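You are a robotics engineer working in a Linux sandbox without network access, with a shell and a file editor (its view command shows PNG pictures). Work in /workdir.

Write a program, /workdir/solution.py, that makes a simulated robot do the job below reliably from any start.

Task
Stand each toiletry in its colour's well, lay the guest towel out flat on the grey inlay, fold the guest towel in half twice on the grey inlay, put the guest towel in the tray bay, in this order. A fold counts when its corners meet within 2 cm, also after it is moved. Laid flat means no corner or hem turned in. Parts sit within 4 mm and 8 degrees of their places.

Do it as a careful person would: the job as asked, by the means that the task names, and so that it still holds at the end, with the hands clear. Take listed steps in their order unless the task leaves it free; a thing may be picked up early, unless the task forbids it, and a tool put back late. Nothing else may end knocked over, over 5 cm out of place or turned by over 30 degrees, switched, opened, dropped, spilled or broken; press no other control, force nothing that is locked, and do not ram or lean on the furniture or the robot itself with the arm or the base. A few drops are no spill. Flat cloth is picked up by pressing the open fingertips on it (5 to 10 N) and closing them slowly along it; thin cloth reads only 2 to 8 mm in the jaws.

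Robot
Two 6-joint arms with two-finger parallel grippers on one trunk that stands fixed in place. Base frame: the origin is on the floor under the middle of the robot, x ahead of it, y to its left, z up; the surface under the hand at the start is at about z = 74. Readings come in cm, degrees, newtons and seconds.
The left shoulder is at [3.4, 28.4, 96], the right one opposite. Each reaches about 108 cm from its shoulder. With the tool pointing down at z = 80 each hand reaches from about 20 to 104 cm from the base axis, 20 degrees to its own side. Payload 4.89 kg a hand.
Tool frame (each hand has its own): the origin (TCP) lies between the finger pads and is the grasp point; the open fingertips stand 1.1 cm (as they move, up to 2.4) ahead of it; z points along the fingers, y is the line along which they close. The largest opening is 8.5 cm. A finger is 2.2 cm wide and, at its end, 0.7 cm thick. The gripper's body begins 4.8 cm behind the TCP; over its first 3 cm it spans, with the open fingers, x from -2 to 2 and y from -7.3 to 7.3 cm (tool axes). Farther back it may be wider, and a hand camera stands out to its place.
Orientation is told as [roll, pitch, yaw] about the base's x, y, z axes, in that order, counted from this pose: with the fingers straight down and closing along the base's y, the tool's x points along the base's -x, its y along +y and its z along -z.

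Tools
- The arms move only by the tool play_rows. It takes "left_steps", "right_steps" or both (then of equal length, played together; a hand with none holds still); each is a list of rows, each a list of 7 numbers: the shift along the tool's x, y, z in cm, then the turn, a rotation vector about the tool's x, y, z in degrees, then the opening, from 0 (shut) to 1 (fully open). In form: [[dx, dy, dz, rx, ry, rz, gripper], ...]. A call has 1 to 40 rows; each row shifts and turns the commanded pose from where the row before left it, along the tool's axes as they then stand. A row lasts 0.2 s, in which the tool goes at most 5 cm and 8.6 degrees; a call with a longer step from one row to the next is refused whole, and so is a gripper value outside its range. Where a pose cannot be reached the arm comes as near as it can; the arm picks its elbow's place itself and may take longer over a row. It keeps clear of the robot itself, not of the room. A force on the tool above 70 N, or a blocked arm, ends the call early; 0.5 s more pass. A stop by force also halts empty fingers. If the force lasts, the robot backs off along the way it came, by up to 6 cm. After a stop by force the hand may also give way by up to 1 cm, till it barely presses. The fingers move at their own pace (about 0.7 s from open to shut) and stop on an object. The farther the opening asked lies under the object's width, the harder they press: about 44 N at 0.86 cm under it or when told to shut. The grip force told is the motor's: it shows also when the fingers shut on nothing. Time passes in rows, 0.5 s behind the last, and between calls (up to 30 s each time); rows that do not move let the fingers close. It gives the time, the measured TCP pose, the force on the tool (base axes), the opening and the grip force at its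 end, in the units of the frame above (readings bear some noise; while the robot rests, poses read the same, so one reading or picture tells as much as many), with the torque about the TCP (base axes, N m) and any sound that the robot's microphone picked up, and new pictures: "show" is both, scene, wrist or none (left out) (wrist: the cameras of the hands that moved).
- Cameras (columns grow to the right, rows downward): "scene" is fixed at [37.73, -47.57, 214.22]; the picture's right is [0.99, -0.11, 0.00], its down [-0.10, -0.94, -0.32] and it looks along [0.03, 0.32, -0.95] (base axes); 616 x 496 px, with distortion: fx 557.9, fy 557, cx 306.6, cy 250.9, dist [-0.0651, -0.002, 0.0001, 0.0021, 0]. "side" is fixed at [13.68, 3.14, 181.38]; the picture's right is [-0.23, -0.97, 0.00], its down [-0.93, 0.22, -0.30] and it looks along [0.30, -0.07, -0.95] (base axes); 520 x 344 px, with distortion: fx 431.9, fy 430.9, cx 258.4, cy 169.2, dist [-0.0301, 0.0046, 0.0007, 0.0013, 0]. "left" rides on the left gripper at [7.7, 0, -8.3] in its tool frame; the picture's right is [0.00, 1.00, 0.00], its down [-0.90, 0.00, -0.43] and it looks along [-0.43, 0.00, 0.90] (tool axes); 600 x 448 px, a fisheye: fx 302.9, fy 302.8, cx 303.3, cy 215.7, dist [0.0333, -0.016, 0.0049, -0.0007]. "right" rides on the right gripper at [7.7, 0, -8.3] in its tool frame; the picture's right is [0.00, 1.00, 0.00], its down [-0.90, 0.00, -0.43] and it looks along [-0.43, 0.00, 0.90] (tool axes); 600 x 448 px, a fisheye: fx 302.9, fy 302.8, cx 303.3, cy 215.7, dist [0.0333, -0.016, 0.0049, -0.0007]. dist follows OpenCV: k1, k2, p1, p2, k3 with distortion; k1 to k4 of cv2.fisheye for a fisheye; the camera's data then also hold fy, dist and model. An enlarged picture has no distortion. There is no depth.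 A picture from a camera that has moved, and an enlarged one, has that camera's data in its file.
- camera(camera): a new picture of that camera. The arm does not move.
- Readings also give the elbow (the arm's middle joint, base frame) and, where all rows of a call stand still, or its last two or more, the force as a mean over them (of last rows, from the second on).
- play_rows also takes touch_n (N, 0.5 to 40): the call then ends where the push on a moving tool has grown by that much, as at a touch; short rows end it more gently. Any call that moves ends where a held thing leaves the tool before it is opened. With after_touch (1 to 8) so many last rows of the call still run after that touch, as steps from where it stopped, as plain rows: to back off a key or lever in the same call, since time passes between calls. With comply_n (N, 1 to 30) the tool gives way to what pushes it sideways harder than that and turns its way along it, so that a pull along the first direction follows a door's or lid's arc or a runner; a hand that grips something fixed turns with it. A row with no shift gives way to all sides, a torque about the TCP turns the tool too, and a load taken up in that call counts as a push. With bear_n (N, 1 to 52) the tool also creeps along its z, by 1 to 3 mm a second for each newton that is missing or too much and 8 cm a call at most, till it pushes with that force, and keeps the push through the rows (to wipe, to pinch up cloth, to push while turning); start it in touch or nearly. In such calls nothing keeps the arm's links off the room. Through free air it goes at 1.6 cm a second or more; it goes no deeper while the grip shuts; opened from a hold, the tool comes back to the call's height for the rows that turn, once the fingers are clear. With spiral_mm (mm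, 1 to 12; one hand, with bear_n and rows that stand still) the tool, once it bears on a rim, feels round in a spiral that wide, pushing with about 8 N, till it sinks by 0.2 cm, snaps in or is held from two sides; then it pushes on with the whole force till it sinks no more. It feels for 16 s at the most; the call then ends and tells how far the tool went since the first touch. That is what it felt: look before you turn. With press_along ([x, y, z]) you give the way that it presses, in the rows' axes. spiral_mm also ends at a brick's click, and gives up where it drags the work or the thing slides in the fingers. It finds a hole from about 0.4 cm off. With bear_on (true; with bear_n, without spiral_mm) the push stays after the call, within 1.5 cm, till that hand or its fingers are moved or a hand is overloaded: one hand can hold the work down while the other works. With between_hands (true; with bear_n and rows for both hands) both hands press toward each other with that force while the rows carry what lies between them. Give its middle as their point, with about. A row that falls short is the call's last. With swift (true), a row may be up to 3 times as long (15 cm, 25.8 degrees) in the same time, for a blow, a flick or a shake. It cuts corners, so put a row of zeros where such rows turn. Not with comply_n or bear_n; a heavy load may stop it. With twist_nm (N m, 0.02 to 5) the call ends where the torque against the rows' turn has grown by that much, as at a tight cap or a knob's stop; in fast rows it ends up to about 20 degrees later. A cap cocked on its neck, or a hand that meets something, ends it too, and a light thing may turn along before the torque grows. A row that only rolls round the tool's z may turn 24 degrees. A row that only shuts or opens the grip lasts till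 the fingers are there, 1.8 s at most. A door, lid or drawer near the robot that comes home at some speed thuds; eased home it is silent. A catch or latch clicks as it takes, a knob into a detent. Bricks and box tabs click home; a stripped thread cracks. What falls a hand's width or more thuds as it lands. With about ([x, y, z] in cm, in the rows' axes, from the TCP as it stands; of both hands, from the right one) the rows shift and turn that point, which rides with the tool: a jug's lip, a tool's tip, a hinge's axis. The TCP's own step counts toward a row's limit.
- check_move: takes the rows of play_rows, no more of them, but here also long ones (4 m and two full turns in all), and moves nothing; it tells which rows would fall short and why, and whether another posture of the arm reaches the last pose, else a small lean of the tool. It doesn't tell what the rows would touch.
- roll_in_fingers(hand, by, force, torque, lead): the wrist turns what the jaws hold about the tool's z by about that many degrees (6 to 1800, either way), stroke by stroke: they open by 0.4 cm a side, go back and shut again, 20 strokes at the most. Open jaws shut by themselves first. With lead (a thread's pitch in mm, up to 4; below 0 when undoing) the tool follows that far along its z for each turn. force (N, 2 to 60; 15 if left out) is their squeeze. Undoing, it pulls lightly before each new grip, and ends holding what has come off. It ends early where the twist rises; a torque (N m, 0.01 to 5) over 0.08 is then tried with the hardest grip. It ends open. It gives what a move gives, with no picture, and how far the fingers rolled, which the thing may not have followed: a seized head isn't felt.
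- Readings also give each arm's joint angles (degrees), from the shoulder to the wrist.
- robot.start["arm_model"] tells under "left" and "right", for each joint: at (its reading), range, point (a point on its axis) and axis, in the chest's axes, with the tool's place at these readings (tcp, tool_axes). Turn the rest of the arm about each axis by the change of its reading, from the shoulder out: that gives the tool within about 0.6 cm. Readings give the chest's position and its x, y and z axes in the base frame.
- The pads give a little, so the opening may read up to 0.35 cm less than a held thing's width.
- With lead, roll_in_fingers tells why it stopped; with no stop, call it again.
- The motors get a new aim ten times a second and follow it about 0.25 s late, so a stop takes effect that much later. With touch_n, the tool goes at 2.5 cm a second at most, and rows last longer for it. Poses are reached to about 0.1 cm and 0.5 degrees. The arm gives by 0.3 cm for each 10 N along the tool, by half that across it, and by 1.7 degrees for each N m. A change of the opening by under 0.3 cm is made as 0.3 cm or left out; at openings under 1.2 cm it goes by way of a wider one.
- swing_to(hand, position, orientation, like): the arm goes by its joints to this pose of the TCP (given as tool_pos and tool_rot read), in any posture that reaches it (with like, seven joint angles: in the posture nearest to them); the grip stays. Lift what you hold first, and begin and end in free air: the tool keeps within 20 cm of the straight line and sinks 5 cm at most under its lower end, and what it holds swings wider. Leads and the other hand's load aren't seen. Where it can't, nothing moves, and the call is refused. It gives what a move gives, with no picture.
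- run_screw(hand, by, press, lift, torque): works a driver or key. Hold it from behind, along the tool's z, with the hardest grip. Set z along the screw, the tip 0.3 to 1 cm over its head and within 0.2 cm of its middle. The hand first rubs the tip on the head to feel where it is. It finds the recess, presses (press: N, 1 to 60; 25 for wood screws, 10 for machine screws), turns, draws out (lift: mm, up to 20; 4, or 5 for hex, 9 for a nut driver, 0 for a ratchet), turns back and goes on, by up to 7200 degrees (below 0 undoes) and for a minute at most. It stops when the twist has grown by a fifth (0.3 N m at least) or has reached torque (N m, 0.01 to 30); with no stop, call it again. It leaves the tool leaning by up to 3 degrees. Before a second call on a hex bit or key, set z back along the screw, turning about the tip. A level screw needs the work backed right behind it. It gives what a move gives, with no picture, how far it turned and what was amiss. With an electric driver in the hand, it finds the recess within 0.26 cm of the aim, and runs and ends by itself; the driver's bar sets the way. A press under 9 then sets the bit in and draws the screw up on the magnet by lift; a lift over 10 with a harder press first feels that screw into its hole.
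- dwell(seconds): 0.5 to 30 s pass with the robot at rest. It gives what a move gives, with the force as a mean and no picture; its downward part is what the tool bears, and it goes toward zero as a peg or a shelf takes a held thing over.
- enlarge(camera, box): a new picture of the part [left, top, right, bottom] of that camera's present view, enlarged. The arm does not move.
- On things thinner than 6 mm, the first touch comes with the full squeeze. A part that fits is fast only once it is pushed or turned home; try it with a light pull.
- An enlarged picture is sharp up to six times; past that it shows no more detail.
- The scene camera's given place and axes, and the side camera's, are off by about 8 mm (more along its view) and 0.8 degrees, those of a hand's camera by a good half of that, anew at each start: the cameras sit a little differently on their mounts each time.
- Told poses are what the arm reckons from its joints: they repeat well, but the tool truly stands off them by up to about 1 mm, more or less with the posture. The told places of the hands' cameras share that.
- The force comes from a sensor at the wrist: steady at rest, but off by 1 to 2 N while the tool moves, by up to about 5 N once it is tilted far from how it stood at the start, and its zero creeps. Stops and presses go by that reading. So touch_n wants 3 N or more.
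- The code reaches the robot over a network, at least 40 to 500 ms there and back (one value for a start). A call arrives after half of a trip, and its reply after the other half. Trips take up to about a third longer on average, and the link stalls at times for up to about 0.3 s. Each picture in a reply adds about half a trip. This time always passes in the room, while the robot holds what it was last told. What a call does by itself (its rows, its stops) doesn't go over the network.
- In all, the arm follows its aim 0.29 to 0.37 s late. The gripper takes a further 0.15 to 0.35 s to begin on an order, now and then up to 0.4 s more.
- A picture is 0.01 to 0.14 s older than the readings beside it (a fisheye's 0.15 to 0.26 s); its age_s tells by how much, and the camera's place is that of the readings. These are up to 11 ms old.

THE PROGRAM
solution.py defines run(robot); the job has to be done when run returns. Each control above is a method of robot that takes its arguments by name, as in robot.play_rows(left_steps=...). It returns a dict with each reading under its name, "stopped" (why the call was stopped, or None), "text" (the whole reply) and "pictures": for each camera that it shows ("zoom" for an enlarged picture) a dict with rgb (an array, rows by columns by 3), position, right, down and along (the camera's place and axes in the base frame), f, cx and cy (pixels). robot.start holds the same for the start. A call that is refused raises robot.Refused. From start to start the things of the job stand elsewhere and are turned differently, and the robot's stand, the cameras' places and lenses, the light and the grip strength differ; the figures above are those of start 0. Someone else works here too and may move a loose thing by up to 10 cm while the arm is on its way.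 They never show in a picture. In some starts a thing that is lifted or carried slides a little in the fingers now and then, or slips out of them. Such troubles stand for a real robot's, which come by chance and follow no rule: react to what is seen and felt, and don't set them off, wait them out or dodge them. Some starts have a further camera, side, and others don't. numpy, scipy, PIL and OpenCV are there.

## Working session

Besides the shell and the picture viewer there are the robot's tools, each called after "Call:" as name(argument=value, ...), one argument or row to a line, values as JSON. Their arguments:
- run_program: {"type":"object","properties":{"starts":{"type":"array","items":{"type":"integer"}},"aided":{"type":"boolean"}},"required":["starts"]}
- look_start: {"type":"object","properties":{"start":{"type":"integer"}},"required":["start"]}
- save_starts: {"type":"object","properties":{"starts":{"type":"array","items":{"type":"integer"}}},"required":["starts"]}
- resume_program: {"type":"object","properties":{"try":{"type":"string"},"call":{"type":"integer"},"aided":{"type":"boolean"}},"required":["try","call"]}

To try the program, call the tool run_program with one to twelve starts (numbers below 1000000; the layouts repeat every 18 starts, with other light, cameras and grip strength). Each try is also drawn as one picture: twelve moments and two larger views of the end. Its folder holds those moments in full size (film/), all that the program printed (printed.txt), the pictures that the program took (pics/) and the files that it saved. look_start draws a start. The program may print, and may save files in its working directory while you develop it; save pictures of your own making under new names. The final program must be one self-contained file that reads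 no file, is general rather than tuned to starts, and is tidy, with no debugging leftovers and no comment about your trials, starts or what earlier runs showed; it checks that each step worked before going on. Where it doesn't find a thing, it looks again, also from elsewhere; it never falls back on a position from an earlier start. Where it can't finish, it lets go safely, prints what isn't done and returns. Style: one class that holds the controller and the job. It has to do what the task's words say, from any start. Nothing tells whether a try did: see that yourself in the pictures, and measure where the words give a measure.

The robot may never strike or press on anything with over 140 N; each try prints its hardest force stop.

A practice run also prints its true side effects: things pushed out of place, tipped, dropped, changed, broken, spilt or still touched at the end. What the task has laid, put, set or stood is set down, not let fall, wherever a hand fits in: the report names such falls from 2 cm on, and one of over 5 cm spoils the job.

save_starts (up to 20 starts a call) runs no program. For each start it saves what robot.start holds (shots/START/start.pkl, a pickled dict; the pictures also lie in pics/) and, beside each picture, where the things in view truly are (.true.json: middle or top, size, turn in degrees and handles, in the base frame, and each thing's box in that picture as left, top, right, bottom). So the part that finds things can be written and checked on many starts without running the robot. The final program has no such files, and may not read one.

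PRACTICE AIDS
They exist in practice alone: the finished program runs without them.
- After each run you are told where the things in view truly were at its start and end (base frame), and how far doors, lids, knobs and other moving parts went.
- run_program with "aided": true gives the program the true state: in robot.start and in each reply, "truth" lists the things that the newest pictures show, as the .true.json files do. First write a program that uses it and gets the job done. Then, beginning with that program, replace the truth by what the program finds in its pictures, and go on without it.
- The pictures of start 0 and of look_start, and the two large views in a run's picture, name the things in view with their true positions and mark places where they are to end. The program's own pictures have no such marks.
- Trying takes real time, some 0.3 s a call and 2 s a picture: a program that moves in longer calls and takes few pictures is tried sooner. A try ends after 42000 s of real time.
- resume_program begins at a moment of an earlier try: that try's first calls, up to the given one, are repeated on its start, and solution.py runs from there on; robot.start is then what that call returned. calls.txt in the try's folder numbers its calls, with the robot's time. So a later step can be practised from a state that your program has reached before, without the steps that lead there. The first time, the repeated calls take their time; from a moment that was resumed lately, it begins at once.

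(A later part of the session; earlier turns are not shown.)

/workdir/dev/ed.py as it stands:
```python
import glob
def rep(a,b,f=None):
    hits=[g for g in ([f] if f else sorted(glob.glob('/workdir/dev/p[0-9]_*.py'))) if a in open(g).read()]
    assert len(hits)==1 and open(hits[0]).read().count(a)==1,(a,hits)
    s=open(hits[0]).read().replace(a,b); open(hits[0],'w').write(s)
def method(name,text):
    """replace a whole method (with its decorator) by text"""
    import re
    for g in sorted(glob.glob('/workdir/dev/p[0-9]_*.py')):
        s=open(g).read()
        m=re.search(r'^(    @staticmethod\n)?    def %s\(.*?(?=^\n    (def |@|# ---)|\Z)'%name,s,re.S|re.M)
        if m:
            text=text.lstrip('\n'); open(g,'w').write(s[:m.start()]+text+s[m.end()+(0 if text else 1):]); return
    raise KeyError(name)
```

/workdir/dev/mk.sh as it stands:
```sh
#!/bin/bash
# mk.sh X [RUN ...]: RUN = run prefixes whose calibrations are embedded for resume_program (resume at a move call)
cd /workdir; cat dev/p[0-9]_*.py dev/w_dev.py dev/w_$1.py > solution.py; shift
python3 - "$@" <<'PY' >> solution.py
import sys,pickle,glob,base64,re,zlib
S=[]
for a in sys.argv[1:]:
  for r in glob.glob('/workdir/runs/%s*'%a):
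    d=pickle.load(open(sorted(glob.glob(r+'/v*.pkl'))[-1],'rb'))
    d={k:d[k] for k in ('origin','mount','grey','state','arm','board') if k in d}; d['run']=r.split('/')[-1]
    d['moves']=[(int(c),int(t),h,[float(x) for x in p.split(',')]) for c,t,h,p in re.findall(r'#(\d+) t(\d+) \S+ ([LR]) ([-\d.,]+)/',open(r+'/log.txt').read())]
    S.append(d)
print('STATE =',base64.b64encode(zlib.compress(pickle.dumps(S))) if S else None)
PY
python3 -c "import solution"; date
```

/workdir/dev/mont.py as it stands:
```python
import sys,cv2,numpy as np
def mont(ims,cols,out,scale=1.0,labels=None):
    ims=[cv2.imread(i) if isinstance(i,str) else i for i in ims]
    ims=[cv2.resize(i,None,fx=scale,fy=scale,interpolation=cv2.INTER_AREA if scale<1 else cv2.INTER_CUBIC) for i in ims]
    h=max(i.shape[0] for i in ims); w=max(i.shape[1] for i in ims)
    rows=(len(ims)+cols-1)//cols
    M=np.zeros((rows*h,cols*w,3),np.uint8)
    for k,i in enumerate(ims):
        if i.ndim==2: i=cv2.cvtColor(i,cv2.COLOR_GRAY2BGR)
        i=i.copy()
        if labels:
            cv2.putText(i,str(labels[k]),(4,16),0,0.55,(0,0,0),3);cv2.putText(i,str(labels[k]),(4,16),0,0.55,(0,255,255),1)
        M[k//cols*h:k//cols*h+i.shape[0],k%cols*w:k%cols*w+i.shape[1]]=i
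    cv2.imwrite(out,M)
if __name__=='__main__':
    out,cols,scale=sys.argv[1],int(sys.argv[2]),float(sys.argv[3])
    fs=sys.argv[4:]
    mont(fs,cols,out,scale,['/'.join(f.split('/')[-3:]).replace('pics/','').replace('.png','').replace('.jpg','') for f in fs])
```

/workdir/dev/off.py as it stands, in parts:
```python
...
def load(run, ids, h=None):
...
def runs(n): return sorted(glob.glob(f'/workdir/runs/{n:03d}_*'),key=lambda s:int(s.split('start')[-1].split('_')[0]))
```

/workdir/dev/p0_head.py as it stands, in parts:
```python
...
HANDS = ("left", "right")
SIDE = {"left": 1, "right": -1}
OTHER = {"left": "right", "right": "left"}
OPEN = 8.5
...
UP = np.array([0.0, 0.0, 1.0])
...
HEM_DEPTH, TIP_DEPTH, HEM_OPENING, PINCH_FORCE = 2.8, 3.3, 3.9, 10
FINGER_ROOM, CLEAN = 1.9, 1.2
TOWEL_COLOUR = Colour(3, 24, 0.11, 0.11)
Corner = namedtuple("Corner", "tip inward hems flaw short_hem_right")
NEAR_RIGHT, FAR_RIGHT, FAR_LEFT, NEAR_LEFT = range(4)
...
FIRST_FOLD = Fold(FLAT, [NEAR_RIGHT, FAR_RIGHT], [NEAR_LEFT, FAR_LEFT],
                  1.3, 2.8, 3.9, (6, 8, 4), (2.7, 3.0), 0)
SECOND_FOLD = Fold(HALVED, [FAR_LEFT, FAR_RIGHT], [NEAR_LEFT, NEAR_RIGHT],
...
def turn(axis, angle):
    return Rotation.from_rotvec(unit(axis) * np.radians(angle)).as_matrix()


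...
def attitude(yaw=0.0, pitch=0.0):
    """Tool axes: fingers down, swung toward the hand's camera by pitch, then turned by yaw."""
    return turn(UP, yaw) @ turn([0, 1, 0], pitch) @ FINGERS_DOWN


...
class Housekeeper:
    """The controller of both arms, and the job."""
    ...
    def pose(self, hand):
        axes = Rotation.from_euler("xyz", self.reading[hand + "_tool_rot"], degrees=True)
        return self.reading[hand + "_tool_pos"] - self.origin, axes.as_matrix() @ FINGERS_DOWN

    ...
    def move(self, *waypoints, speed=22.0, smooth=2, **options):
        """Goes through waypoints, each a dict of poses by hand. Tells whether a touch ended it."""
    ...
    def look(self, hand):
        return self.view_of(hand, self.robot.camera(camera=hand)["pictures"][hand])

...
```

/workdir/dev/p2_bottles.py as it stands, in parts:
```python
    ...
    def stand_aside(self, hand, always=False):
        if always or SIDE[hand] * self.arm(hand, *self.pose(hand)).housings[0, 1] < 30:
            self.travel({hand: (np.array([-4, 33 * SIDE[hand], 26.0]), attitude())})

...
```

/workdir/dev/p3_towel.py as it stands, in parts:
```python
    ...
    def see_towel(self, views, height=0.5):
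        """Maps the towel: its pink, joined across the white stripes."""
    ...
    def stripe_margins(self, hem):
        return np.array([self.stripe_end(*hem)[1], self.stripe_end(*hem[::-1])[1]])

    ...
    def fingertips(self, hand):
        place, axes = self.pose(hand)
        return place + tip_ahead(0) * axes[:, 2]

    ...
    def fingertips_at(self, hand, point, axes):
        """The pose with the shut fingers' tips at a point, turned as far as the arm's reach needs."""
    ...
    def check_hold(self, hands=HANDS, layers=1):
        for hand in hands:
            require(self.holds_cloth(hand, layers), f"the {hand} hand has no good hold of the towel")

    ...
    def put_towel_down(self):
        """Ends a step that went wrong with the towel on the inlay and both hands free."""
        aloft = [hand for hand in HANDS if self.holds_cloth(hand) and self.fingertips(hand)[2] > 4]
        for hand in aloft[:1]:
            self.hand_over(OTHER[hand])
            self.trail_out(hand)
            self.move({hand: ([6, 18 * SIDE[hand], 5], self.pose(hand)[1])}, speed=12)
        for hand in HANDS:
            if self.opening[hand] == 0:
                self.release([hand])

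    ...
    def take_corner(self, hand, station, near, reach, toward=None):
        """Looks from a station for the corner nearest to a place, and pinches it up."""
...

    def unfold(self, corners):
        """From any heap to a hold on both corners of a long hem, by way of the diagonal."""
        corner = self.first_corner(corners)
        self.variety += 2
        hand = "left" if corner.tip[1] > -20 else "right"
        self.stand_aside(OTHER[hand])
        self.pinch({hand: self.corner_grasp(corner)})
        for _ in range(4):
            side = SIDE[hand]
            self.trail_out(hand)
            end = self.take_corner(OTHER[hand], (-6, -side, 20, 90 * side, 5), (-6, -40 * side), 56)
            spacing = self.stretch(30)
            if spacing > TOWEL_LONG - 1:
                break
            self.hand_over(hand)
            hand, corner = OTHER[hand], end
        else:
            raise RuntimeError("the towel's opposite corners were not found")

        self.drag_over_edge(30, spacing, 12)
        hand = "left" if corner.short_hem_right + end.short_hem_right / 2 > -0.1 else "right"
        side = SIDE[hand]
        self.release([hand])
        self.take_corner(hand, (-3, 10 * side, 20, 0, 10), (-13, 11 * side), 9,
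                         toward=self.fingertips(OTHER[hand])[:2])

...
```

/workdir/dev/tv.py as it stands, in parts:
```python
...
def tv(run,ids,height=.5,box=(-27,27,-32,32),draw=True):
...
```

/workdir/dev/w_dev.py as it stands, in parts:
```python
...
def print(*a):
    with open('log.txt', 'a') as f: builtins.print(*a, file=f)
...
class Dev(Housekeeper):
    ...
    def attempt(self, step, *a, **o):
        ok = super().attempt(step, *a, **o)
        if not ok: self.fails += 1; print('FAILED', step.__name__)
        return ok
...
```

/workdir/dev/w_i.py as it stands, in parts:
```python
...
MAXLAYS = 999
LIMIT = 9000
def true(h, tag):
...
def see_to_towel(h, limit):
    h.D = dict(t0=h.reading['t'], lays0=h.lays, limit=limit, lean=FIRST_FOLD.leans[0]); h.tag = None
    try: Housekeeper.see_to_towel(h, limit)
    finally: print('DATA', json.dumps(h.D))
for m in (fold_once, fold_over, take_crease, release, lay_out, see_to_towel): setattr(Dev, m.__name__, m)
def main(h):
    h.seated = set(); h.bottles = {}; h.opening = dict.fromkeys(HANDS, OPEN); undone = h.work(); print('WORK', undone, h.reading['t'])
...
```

```bash
cd /workdir/dev; grep -m1 "out of reach" ../runs/045_start106/log.txt | cut -c130-500; cat > e9.py <<'E'
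from ed import *
method('inspect_towel','''
    def inspect_towel(self, lie):
        """Maps the towel from above its middle and each of the places where its corners should be."""
        far, right = lie.size[0] - 20, min(19 - lie.size[1], -4)
        views = []
        for places in (((-9, 33 - lie.size[1] / 2), (far, right)), ((far, 23), (far - 4, -13)),
                       ((-14, 23), (-14, right))):
            views += self.look_from(**{hand: (*place, 24, -90 * SIDE[hand], 18)
                                       for hand, place in zip(HANDS, places)})
        self.see_towel(views, 0.5 * lie.layers)
''')
method('look_from','''
    def look_from(self, **stations):
        """Views of the hands named, each from as near its station (x, y, z, yaw, pitch) as it comes."""
        self.opening.update(dict.fromkeys(stations, OPEN))
        self.attempt(self.travel, {hand: (np.array(station[:3], float), attitude(*station[3:]))
                                   for hand, station in stations.items()})
        return [self.look(hand) for hand in stations]
''')
E
python3 e9.py; cat > t_lay.py <<'E'
import glob,re,sys,json,collections
cnt=collections.Counter()
for r in sorted(glob.glob(f'/workdir/runs/{sys.argv[1]}_*')):
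    s='';cur=''
    for l in open(r+'/log.txt'):
        if 'unfold>trail_out' in l: cur+='t'
        elif l.startswith('lay_out:'): cur+='!'+{'corner to take':'N','opposite':'O','left the tool':'L','good hold':'H','pinched':'P','in sight':'S','short':'F','reach':'R'}.get(next((k for k in ('corner to take','opposite','left the tool','good hold','pinched','in sight','short','reach') if k in l),''),'?'); cnt[l[9:45] if 'row' not in l else l[-80:-45]]+=1
        elif 'spread_towel>lay_out>pinch' in l: cur+='r'
        elif l.startswith('SQUARED') and cur: s+=cur.replace('tt','T')+' '; cur=''
        elif l.startswith('DATA'): D=json.loads(l[5:]); s+='[%d] '%(D.get('t1',D['t0'])-D['t0'])
    print(r.split('start')[-1],s)
print(cnt)
E
python3 t_lay.py 045
```

```text
left hand out of reach, approached as far as the arm can: row 7 (row 7: the arm would meet the other arm; short by 2.9 cm and 0.0 degrees) right hand out of reach, approached as far as the arm can: row 7 (row 7: the arm would meet the other arm; short by 0.8 cm and 0.0 degrees)
100 T [127] TT!N TT [307] TTT!N T!N T r T [537] T!N T!N T!N T!N TT!S T!N !H T!N TT [740] [0] 
101 T!L T r [271] TTTT!O T T r [635] T [153] T!N T [254] TTT [253] T [142] [0] 
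102 T r [237] TT!N TT [359] TT!N T!N T r [449] T [165] TTTT!O T!N [0] 
103 T [159] TT!N T!N r [304] T!N T [222] T!N T [228] T!N T r [286] TTTT!N TT!N T [0] 
104 T!L T r T [343] T!N T r [241] TT!N TT!N r [324] TT!N T!N !H T!N T!N T!N T [604] T!N TTT [0] 
105 TT r [260] TT!N T!N TT r [433] TTT!N T T r [498] T!N T r [263] TT!N [0] 
106 TT T T r [570] TT!N TT r [426] TTTT!N TT [470] TT!N [0] 
107 T r [188] TTTT!N TT [405] TT!N T!S T!N T T [562] TT T [308] T [130] TT!N [0] 
108 T [134] TT!N T!N T r [369] TT!N T [247] T!N T [220] T!N T!N r r [266] TT!N T!N T!N r [348] [0] 
43 T r r [229] T [138] TTT [255] TT!N TT [318] TTTT!O T [403] TTT [232] [0] 
50 T [157] TTT [240] T!N T!N r [227] TT!N TT [319] TT!N !H TT T!N r [529] TT!N T!N [0] 
51 TT!L T!N r [310] T [138] T [126] T [121] T [146] T [123] TTTT!O T T T r [644] [0] 
Counter({'the towel shows no corner to take\n': 60, "the towel's opposite corners were no": 4, 'hand): the held thing left the tool': 3, 'the towel is not in sight\n': 2, 'the left hand has no good hold of th': 2, 'the right hand has no good hold of t': 1})
```

```bash
cd /workdir/dev; cat > t_n.py <<'E'
from tv import *
import re
ims=[];lab=[];k=0
for r in runs(45):
    L=open(r+'/log.txt').read().split('\n')
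    for i,l in enumerate(L):
        if 'no corner to take' in l:
            v=[m for m in L[i-4:i] if ' V' in m][-1]; last='drag_over_edge' in ''.join(L[i-9:i]); k+=last
            T=[m for m in L[:i] if m.startswith('TENSION')][-1]
            if len(ims)<20 and (k%2==0 or not last): ims.append(tv(r,[int(re.search(r' V(\d+)',v).group(1))],.5,(-27,22,-32,32))); lab.append(r.split('start')[-1]+' '+v.split()[2][0]+' '+'ML'[last]+T[7:])
print(k); mont(ims,5,'/workdir/view/a.jpg',.45,lab)
E
python3 t_n.py
```

```text
11
```

View /workdir/view/a.jpg

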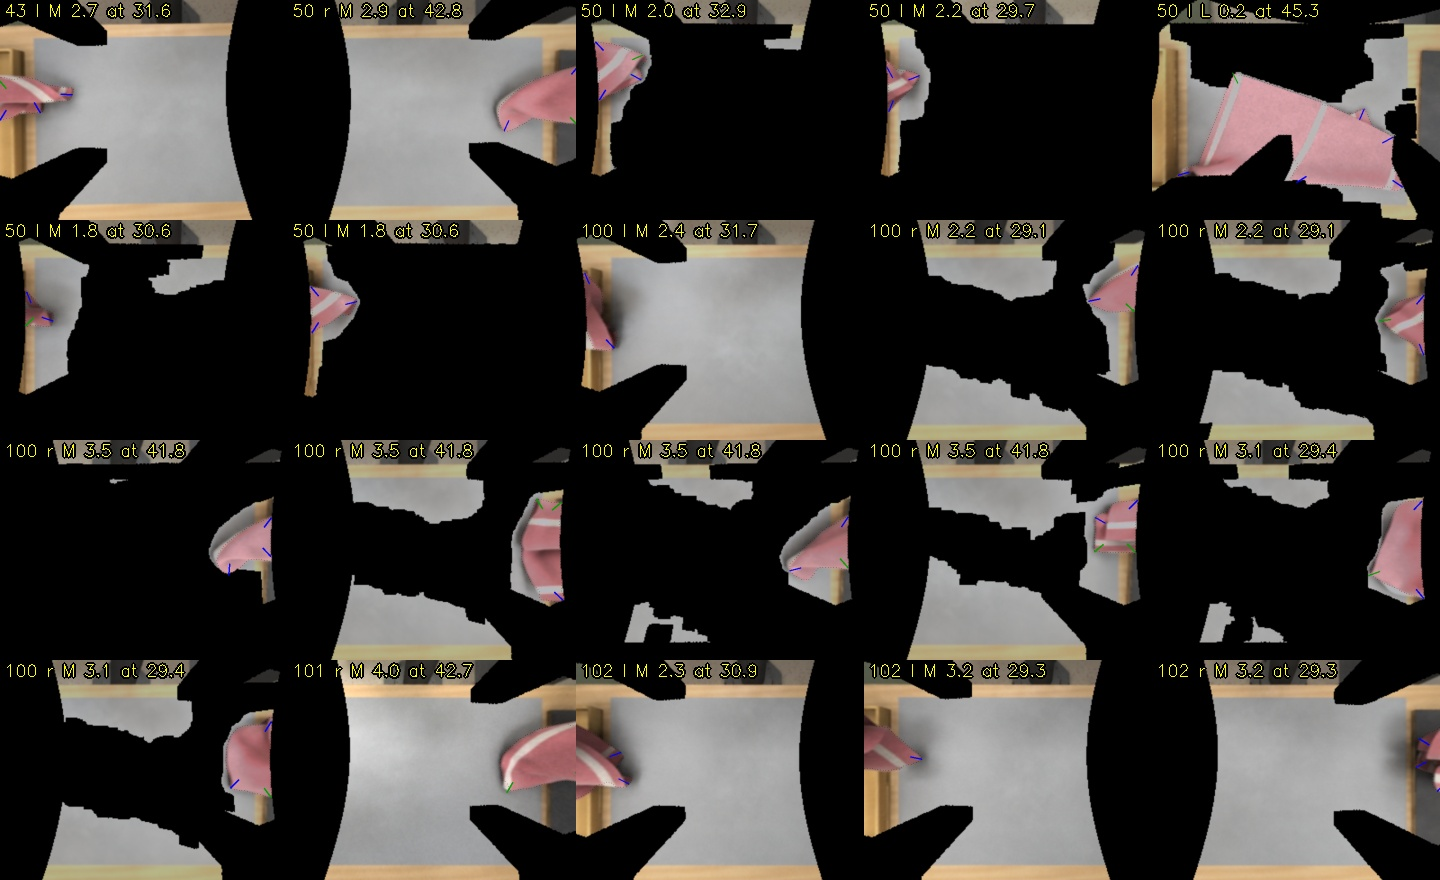

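```bash
cd /workdir/dev; cat > e9.py <<'E'
from ed import *
method('trail_out','''
    def trail_out(self, hand, way=HIGH_TRAIL):
        """Hangs the towel from one hand and trails it sideways over the inlay."""
        side, slant = SIDE[hand], turn(UP, -self.slant[hand])
        poses = [{hand: ([-6, y * side, z], attitude(yaw * side, pitch) @ slant)}
                 for (y, z), yaw, pitch in zip(way, (-60, -75, -90), (-25, -10, 0))]
        lifted = self.fingertips_at(hand, self.fingertips(hand) + 9 * UP, self.pose(hand)[1])
        self.move({hand: lifted}, poses[0], speed=20, smooth=6)
        self.move(*poses[1:], speed=15, smooth=6)
        self.check_hold([hand])
''')
rep("FINGER_ROOM, CLEAN = 1.9, 1.2\n","FINGER_ROOM, CLEAN = 1.9, 1.2\nHIGH_TRAIL, LOW_TRAIL = ((-7, 56), (9, 46), (26, 31)), ((-13, 42), (2, 32), (26, 16))\n")
rep('''    def unfold(self, corners):''','''    def take_end(self, hand):
        """Trails the towel from one hand, lower if it hangs short, and takes its end with the other."""
        side, other = SIDE[hand], OTHER[hand]
        station = (-6, -side, 20, 90 * side, 5)
        self.trail_out(hand)
        self.see_towel(self.look_from(**{other: station}))
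        if (side * self.map_points[self.towel][:, 1] > 13).all():
            self.stand_aside(other)
            self.trail_out(hand, LOW_TRAIL)
        return self.take_corner(other, station, (-6, -40 * side), 56)

    def unfold(self, corners):''')
rep('''            side = SIDE[hand]
            self.trail_out(hand)
            end = self.take_corner(OTHER[hand], (-6, -side, 20, 90 * side, 5), (-6, -40 * side), 56)
''','''            end = self.take_end(hand)
''')
rep("[6, 18 * SIDE[hand], 5]","[6, 11 * SIDE[hand], 5]")
E
python3 e9.py; cat > t_f1.py <<'E'
from off import *
import re,json
from multiprocessing import Pool
def one(r):
    out=[]
    for l in open(r+'/log.txt'):
        if l.startswith('DATA'):
            D=json.loads(l[5:])
            if 'tips1' not in D: continue
            n=D['n_flat']; Q=np.array(D['quad0'])
            try:
                h,vs=load(r,range(n-6,n)); h.see_towel(vs,.5); right=h.stripe_margins(Q[FIRST_FOLD.edge]).mean()
                h,vs=load(r,[n+1]); h.see_towel(vs,1); out.append([*D['w1'],*(right-h.stripe_margins(Q[FIRST_FOLD.onto])),right])
            except Exception as e: print(r[-3:],n,e)
    return out
R=np.array(sum(Pool(2).map(one,runs(45)),[])); np.save('f1_45.npy',R)
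for k in (0,1):
    S=R[np.argsort(R[:,k])]; print('mean %.2f sd %.2f'%(S[:,2+k].mean(),S[:,2+k].std()),' '.join('%d:%.1f'%(100*a,b) for a,b in S[:,[k,2+k]]))
print(len(R),(np.abs(R[:,2:4]).max(1)<1.05).mean(),np.percentile(R[:,4],[0,10,50,90,100]))
E
python3 t_f1.py; grep -h -B1 "take_corner>pinch>travel" ../runs/04[45]_*/log.txt | grep -o "travel [LR] [-0-9.]*,[-0-9.]*" | tr ',' ' ' | awk '{y=($2=="L")?-$4:$4; if (y>5) printf "%d ", y}' | tr ' ' '\n' | sort -n | uniq -c | tr -s ' \n' ' '
```

```text
mean 0.43 sd 0.59 23:-0.1 23:-0.2 28:-0.2 28:0.3 28:0.0 28:-0.1 31:-0.1 32:0.6 32:-0.5 32:-0.3 32:0.3 32:1.6 32:0.3 32:1.3 32:0.3 35:-0.4 35:-0.1 35:1.6 36:0.9 36:0.9 36:-0.2 36:1.1 36:0.2 36:0.1 36:-0.4 37:0.7 37:0.9 38:0.9 38:0.6 38:0.9 39:0.7 39:0.5 39:-0.8 39:0.5 39:0.7 39:0.9 40:0.9 40:1.0 40:1.1 40:1.8 40:1.3 40:0.9 44:0.1 44:0.8 44:0.5 44:0.4 44:0.7 44:0.9 44:0.6 45:0.9 47:-0.0 48:-0.9 48:0.6 55:0.7 65:0.2 65:0.3 72:-0.5 80:-0.3 81:0.1
mean 0.13 sd 0.77 25:-0.5 28:-0.4 28:-0.9 28:0.5 28:-0.5 28:-0.4 31:-0.3 32:0.4 32:0.0 32:-0.4 32:-1.2 32:2.3 32:1.8 33:-0.4 35:0.3 35:1.2 35:0.6 36:0.9 36:0.5 36:-0.4 36:-1.4 37:-1.0 37:1.0 38:0.6 38:0.7 39:-1.4 39:0.7 39:0.2 39:-0.8 40:0.1 40:1.5 40:0.3 40:0.0 40:0.4 40:0.1 40:0.6 43:0.5 44:0.1 44:0.1 44:-1.4 44:0.5 44:-0.1 44:0.2 45:0.8 45:-0.0 45:0.9 45:0.6 45:0.7 45:-0.2 45:-1.9 48:0.8 48:0.6 48:-0.0 48:0.1 52:-0.2 56:0.4 59:0.1 74:-0.2 80:0.1
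59 0.7457627118644068 [1.81 1.85 2.99 3.15 3.28]
 1 5 5 6 1 7 1 8 3 9 3 10 1 11 14 12 20 13 35 14 29 15 14 16 1 17 
```

```bash
cd /workdir/dev; python3 - <<'E'
from ed import *
rep("(2.7, 3.0), 0)","(2.9, 2.95), 0)")
s=open('w_i.py').read()
s=s.replace("    try: Housekeeper.see_to_towel(h, limit)\n","""    try: Housekeeper.see_to_towel(h, limit)
    except Exception as e:
        h.odd = getattr(h, 'odd', 0) + ('corners' not in str(e)); assert h.odd < 2, e; raise
""").replace("LIMIT = 9000","LIMIT = 8000")
open('w_i.py','w').write(s)
E
./mk.sh i
```

```text
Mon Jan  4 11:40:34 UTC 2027
```

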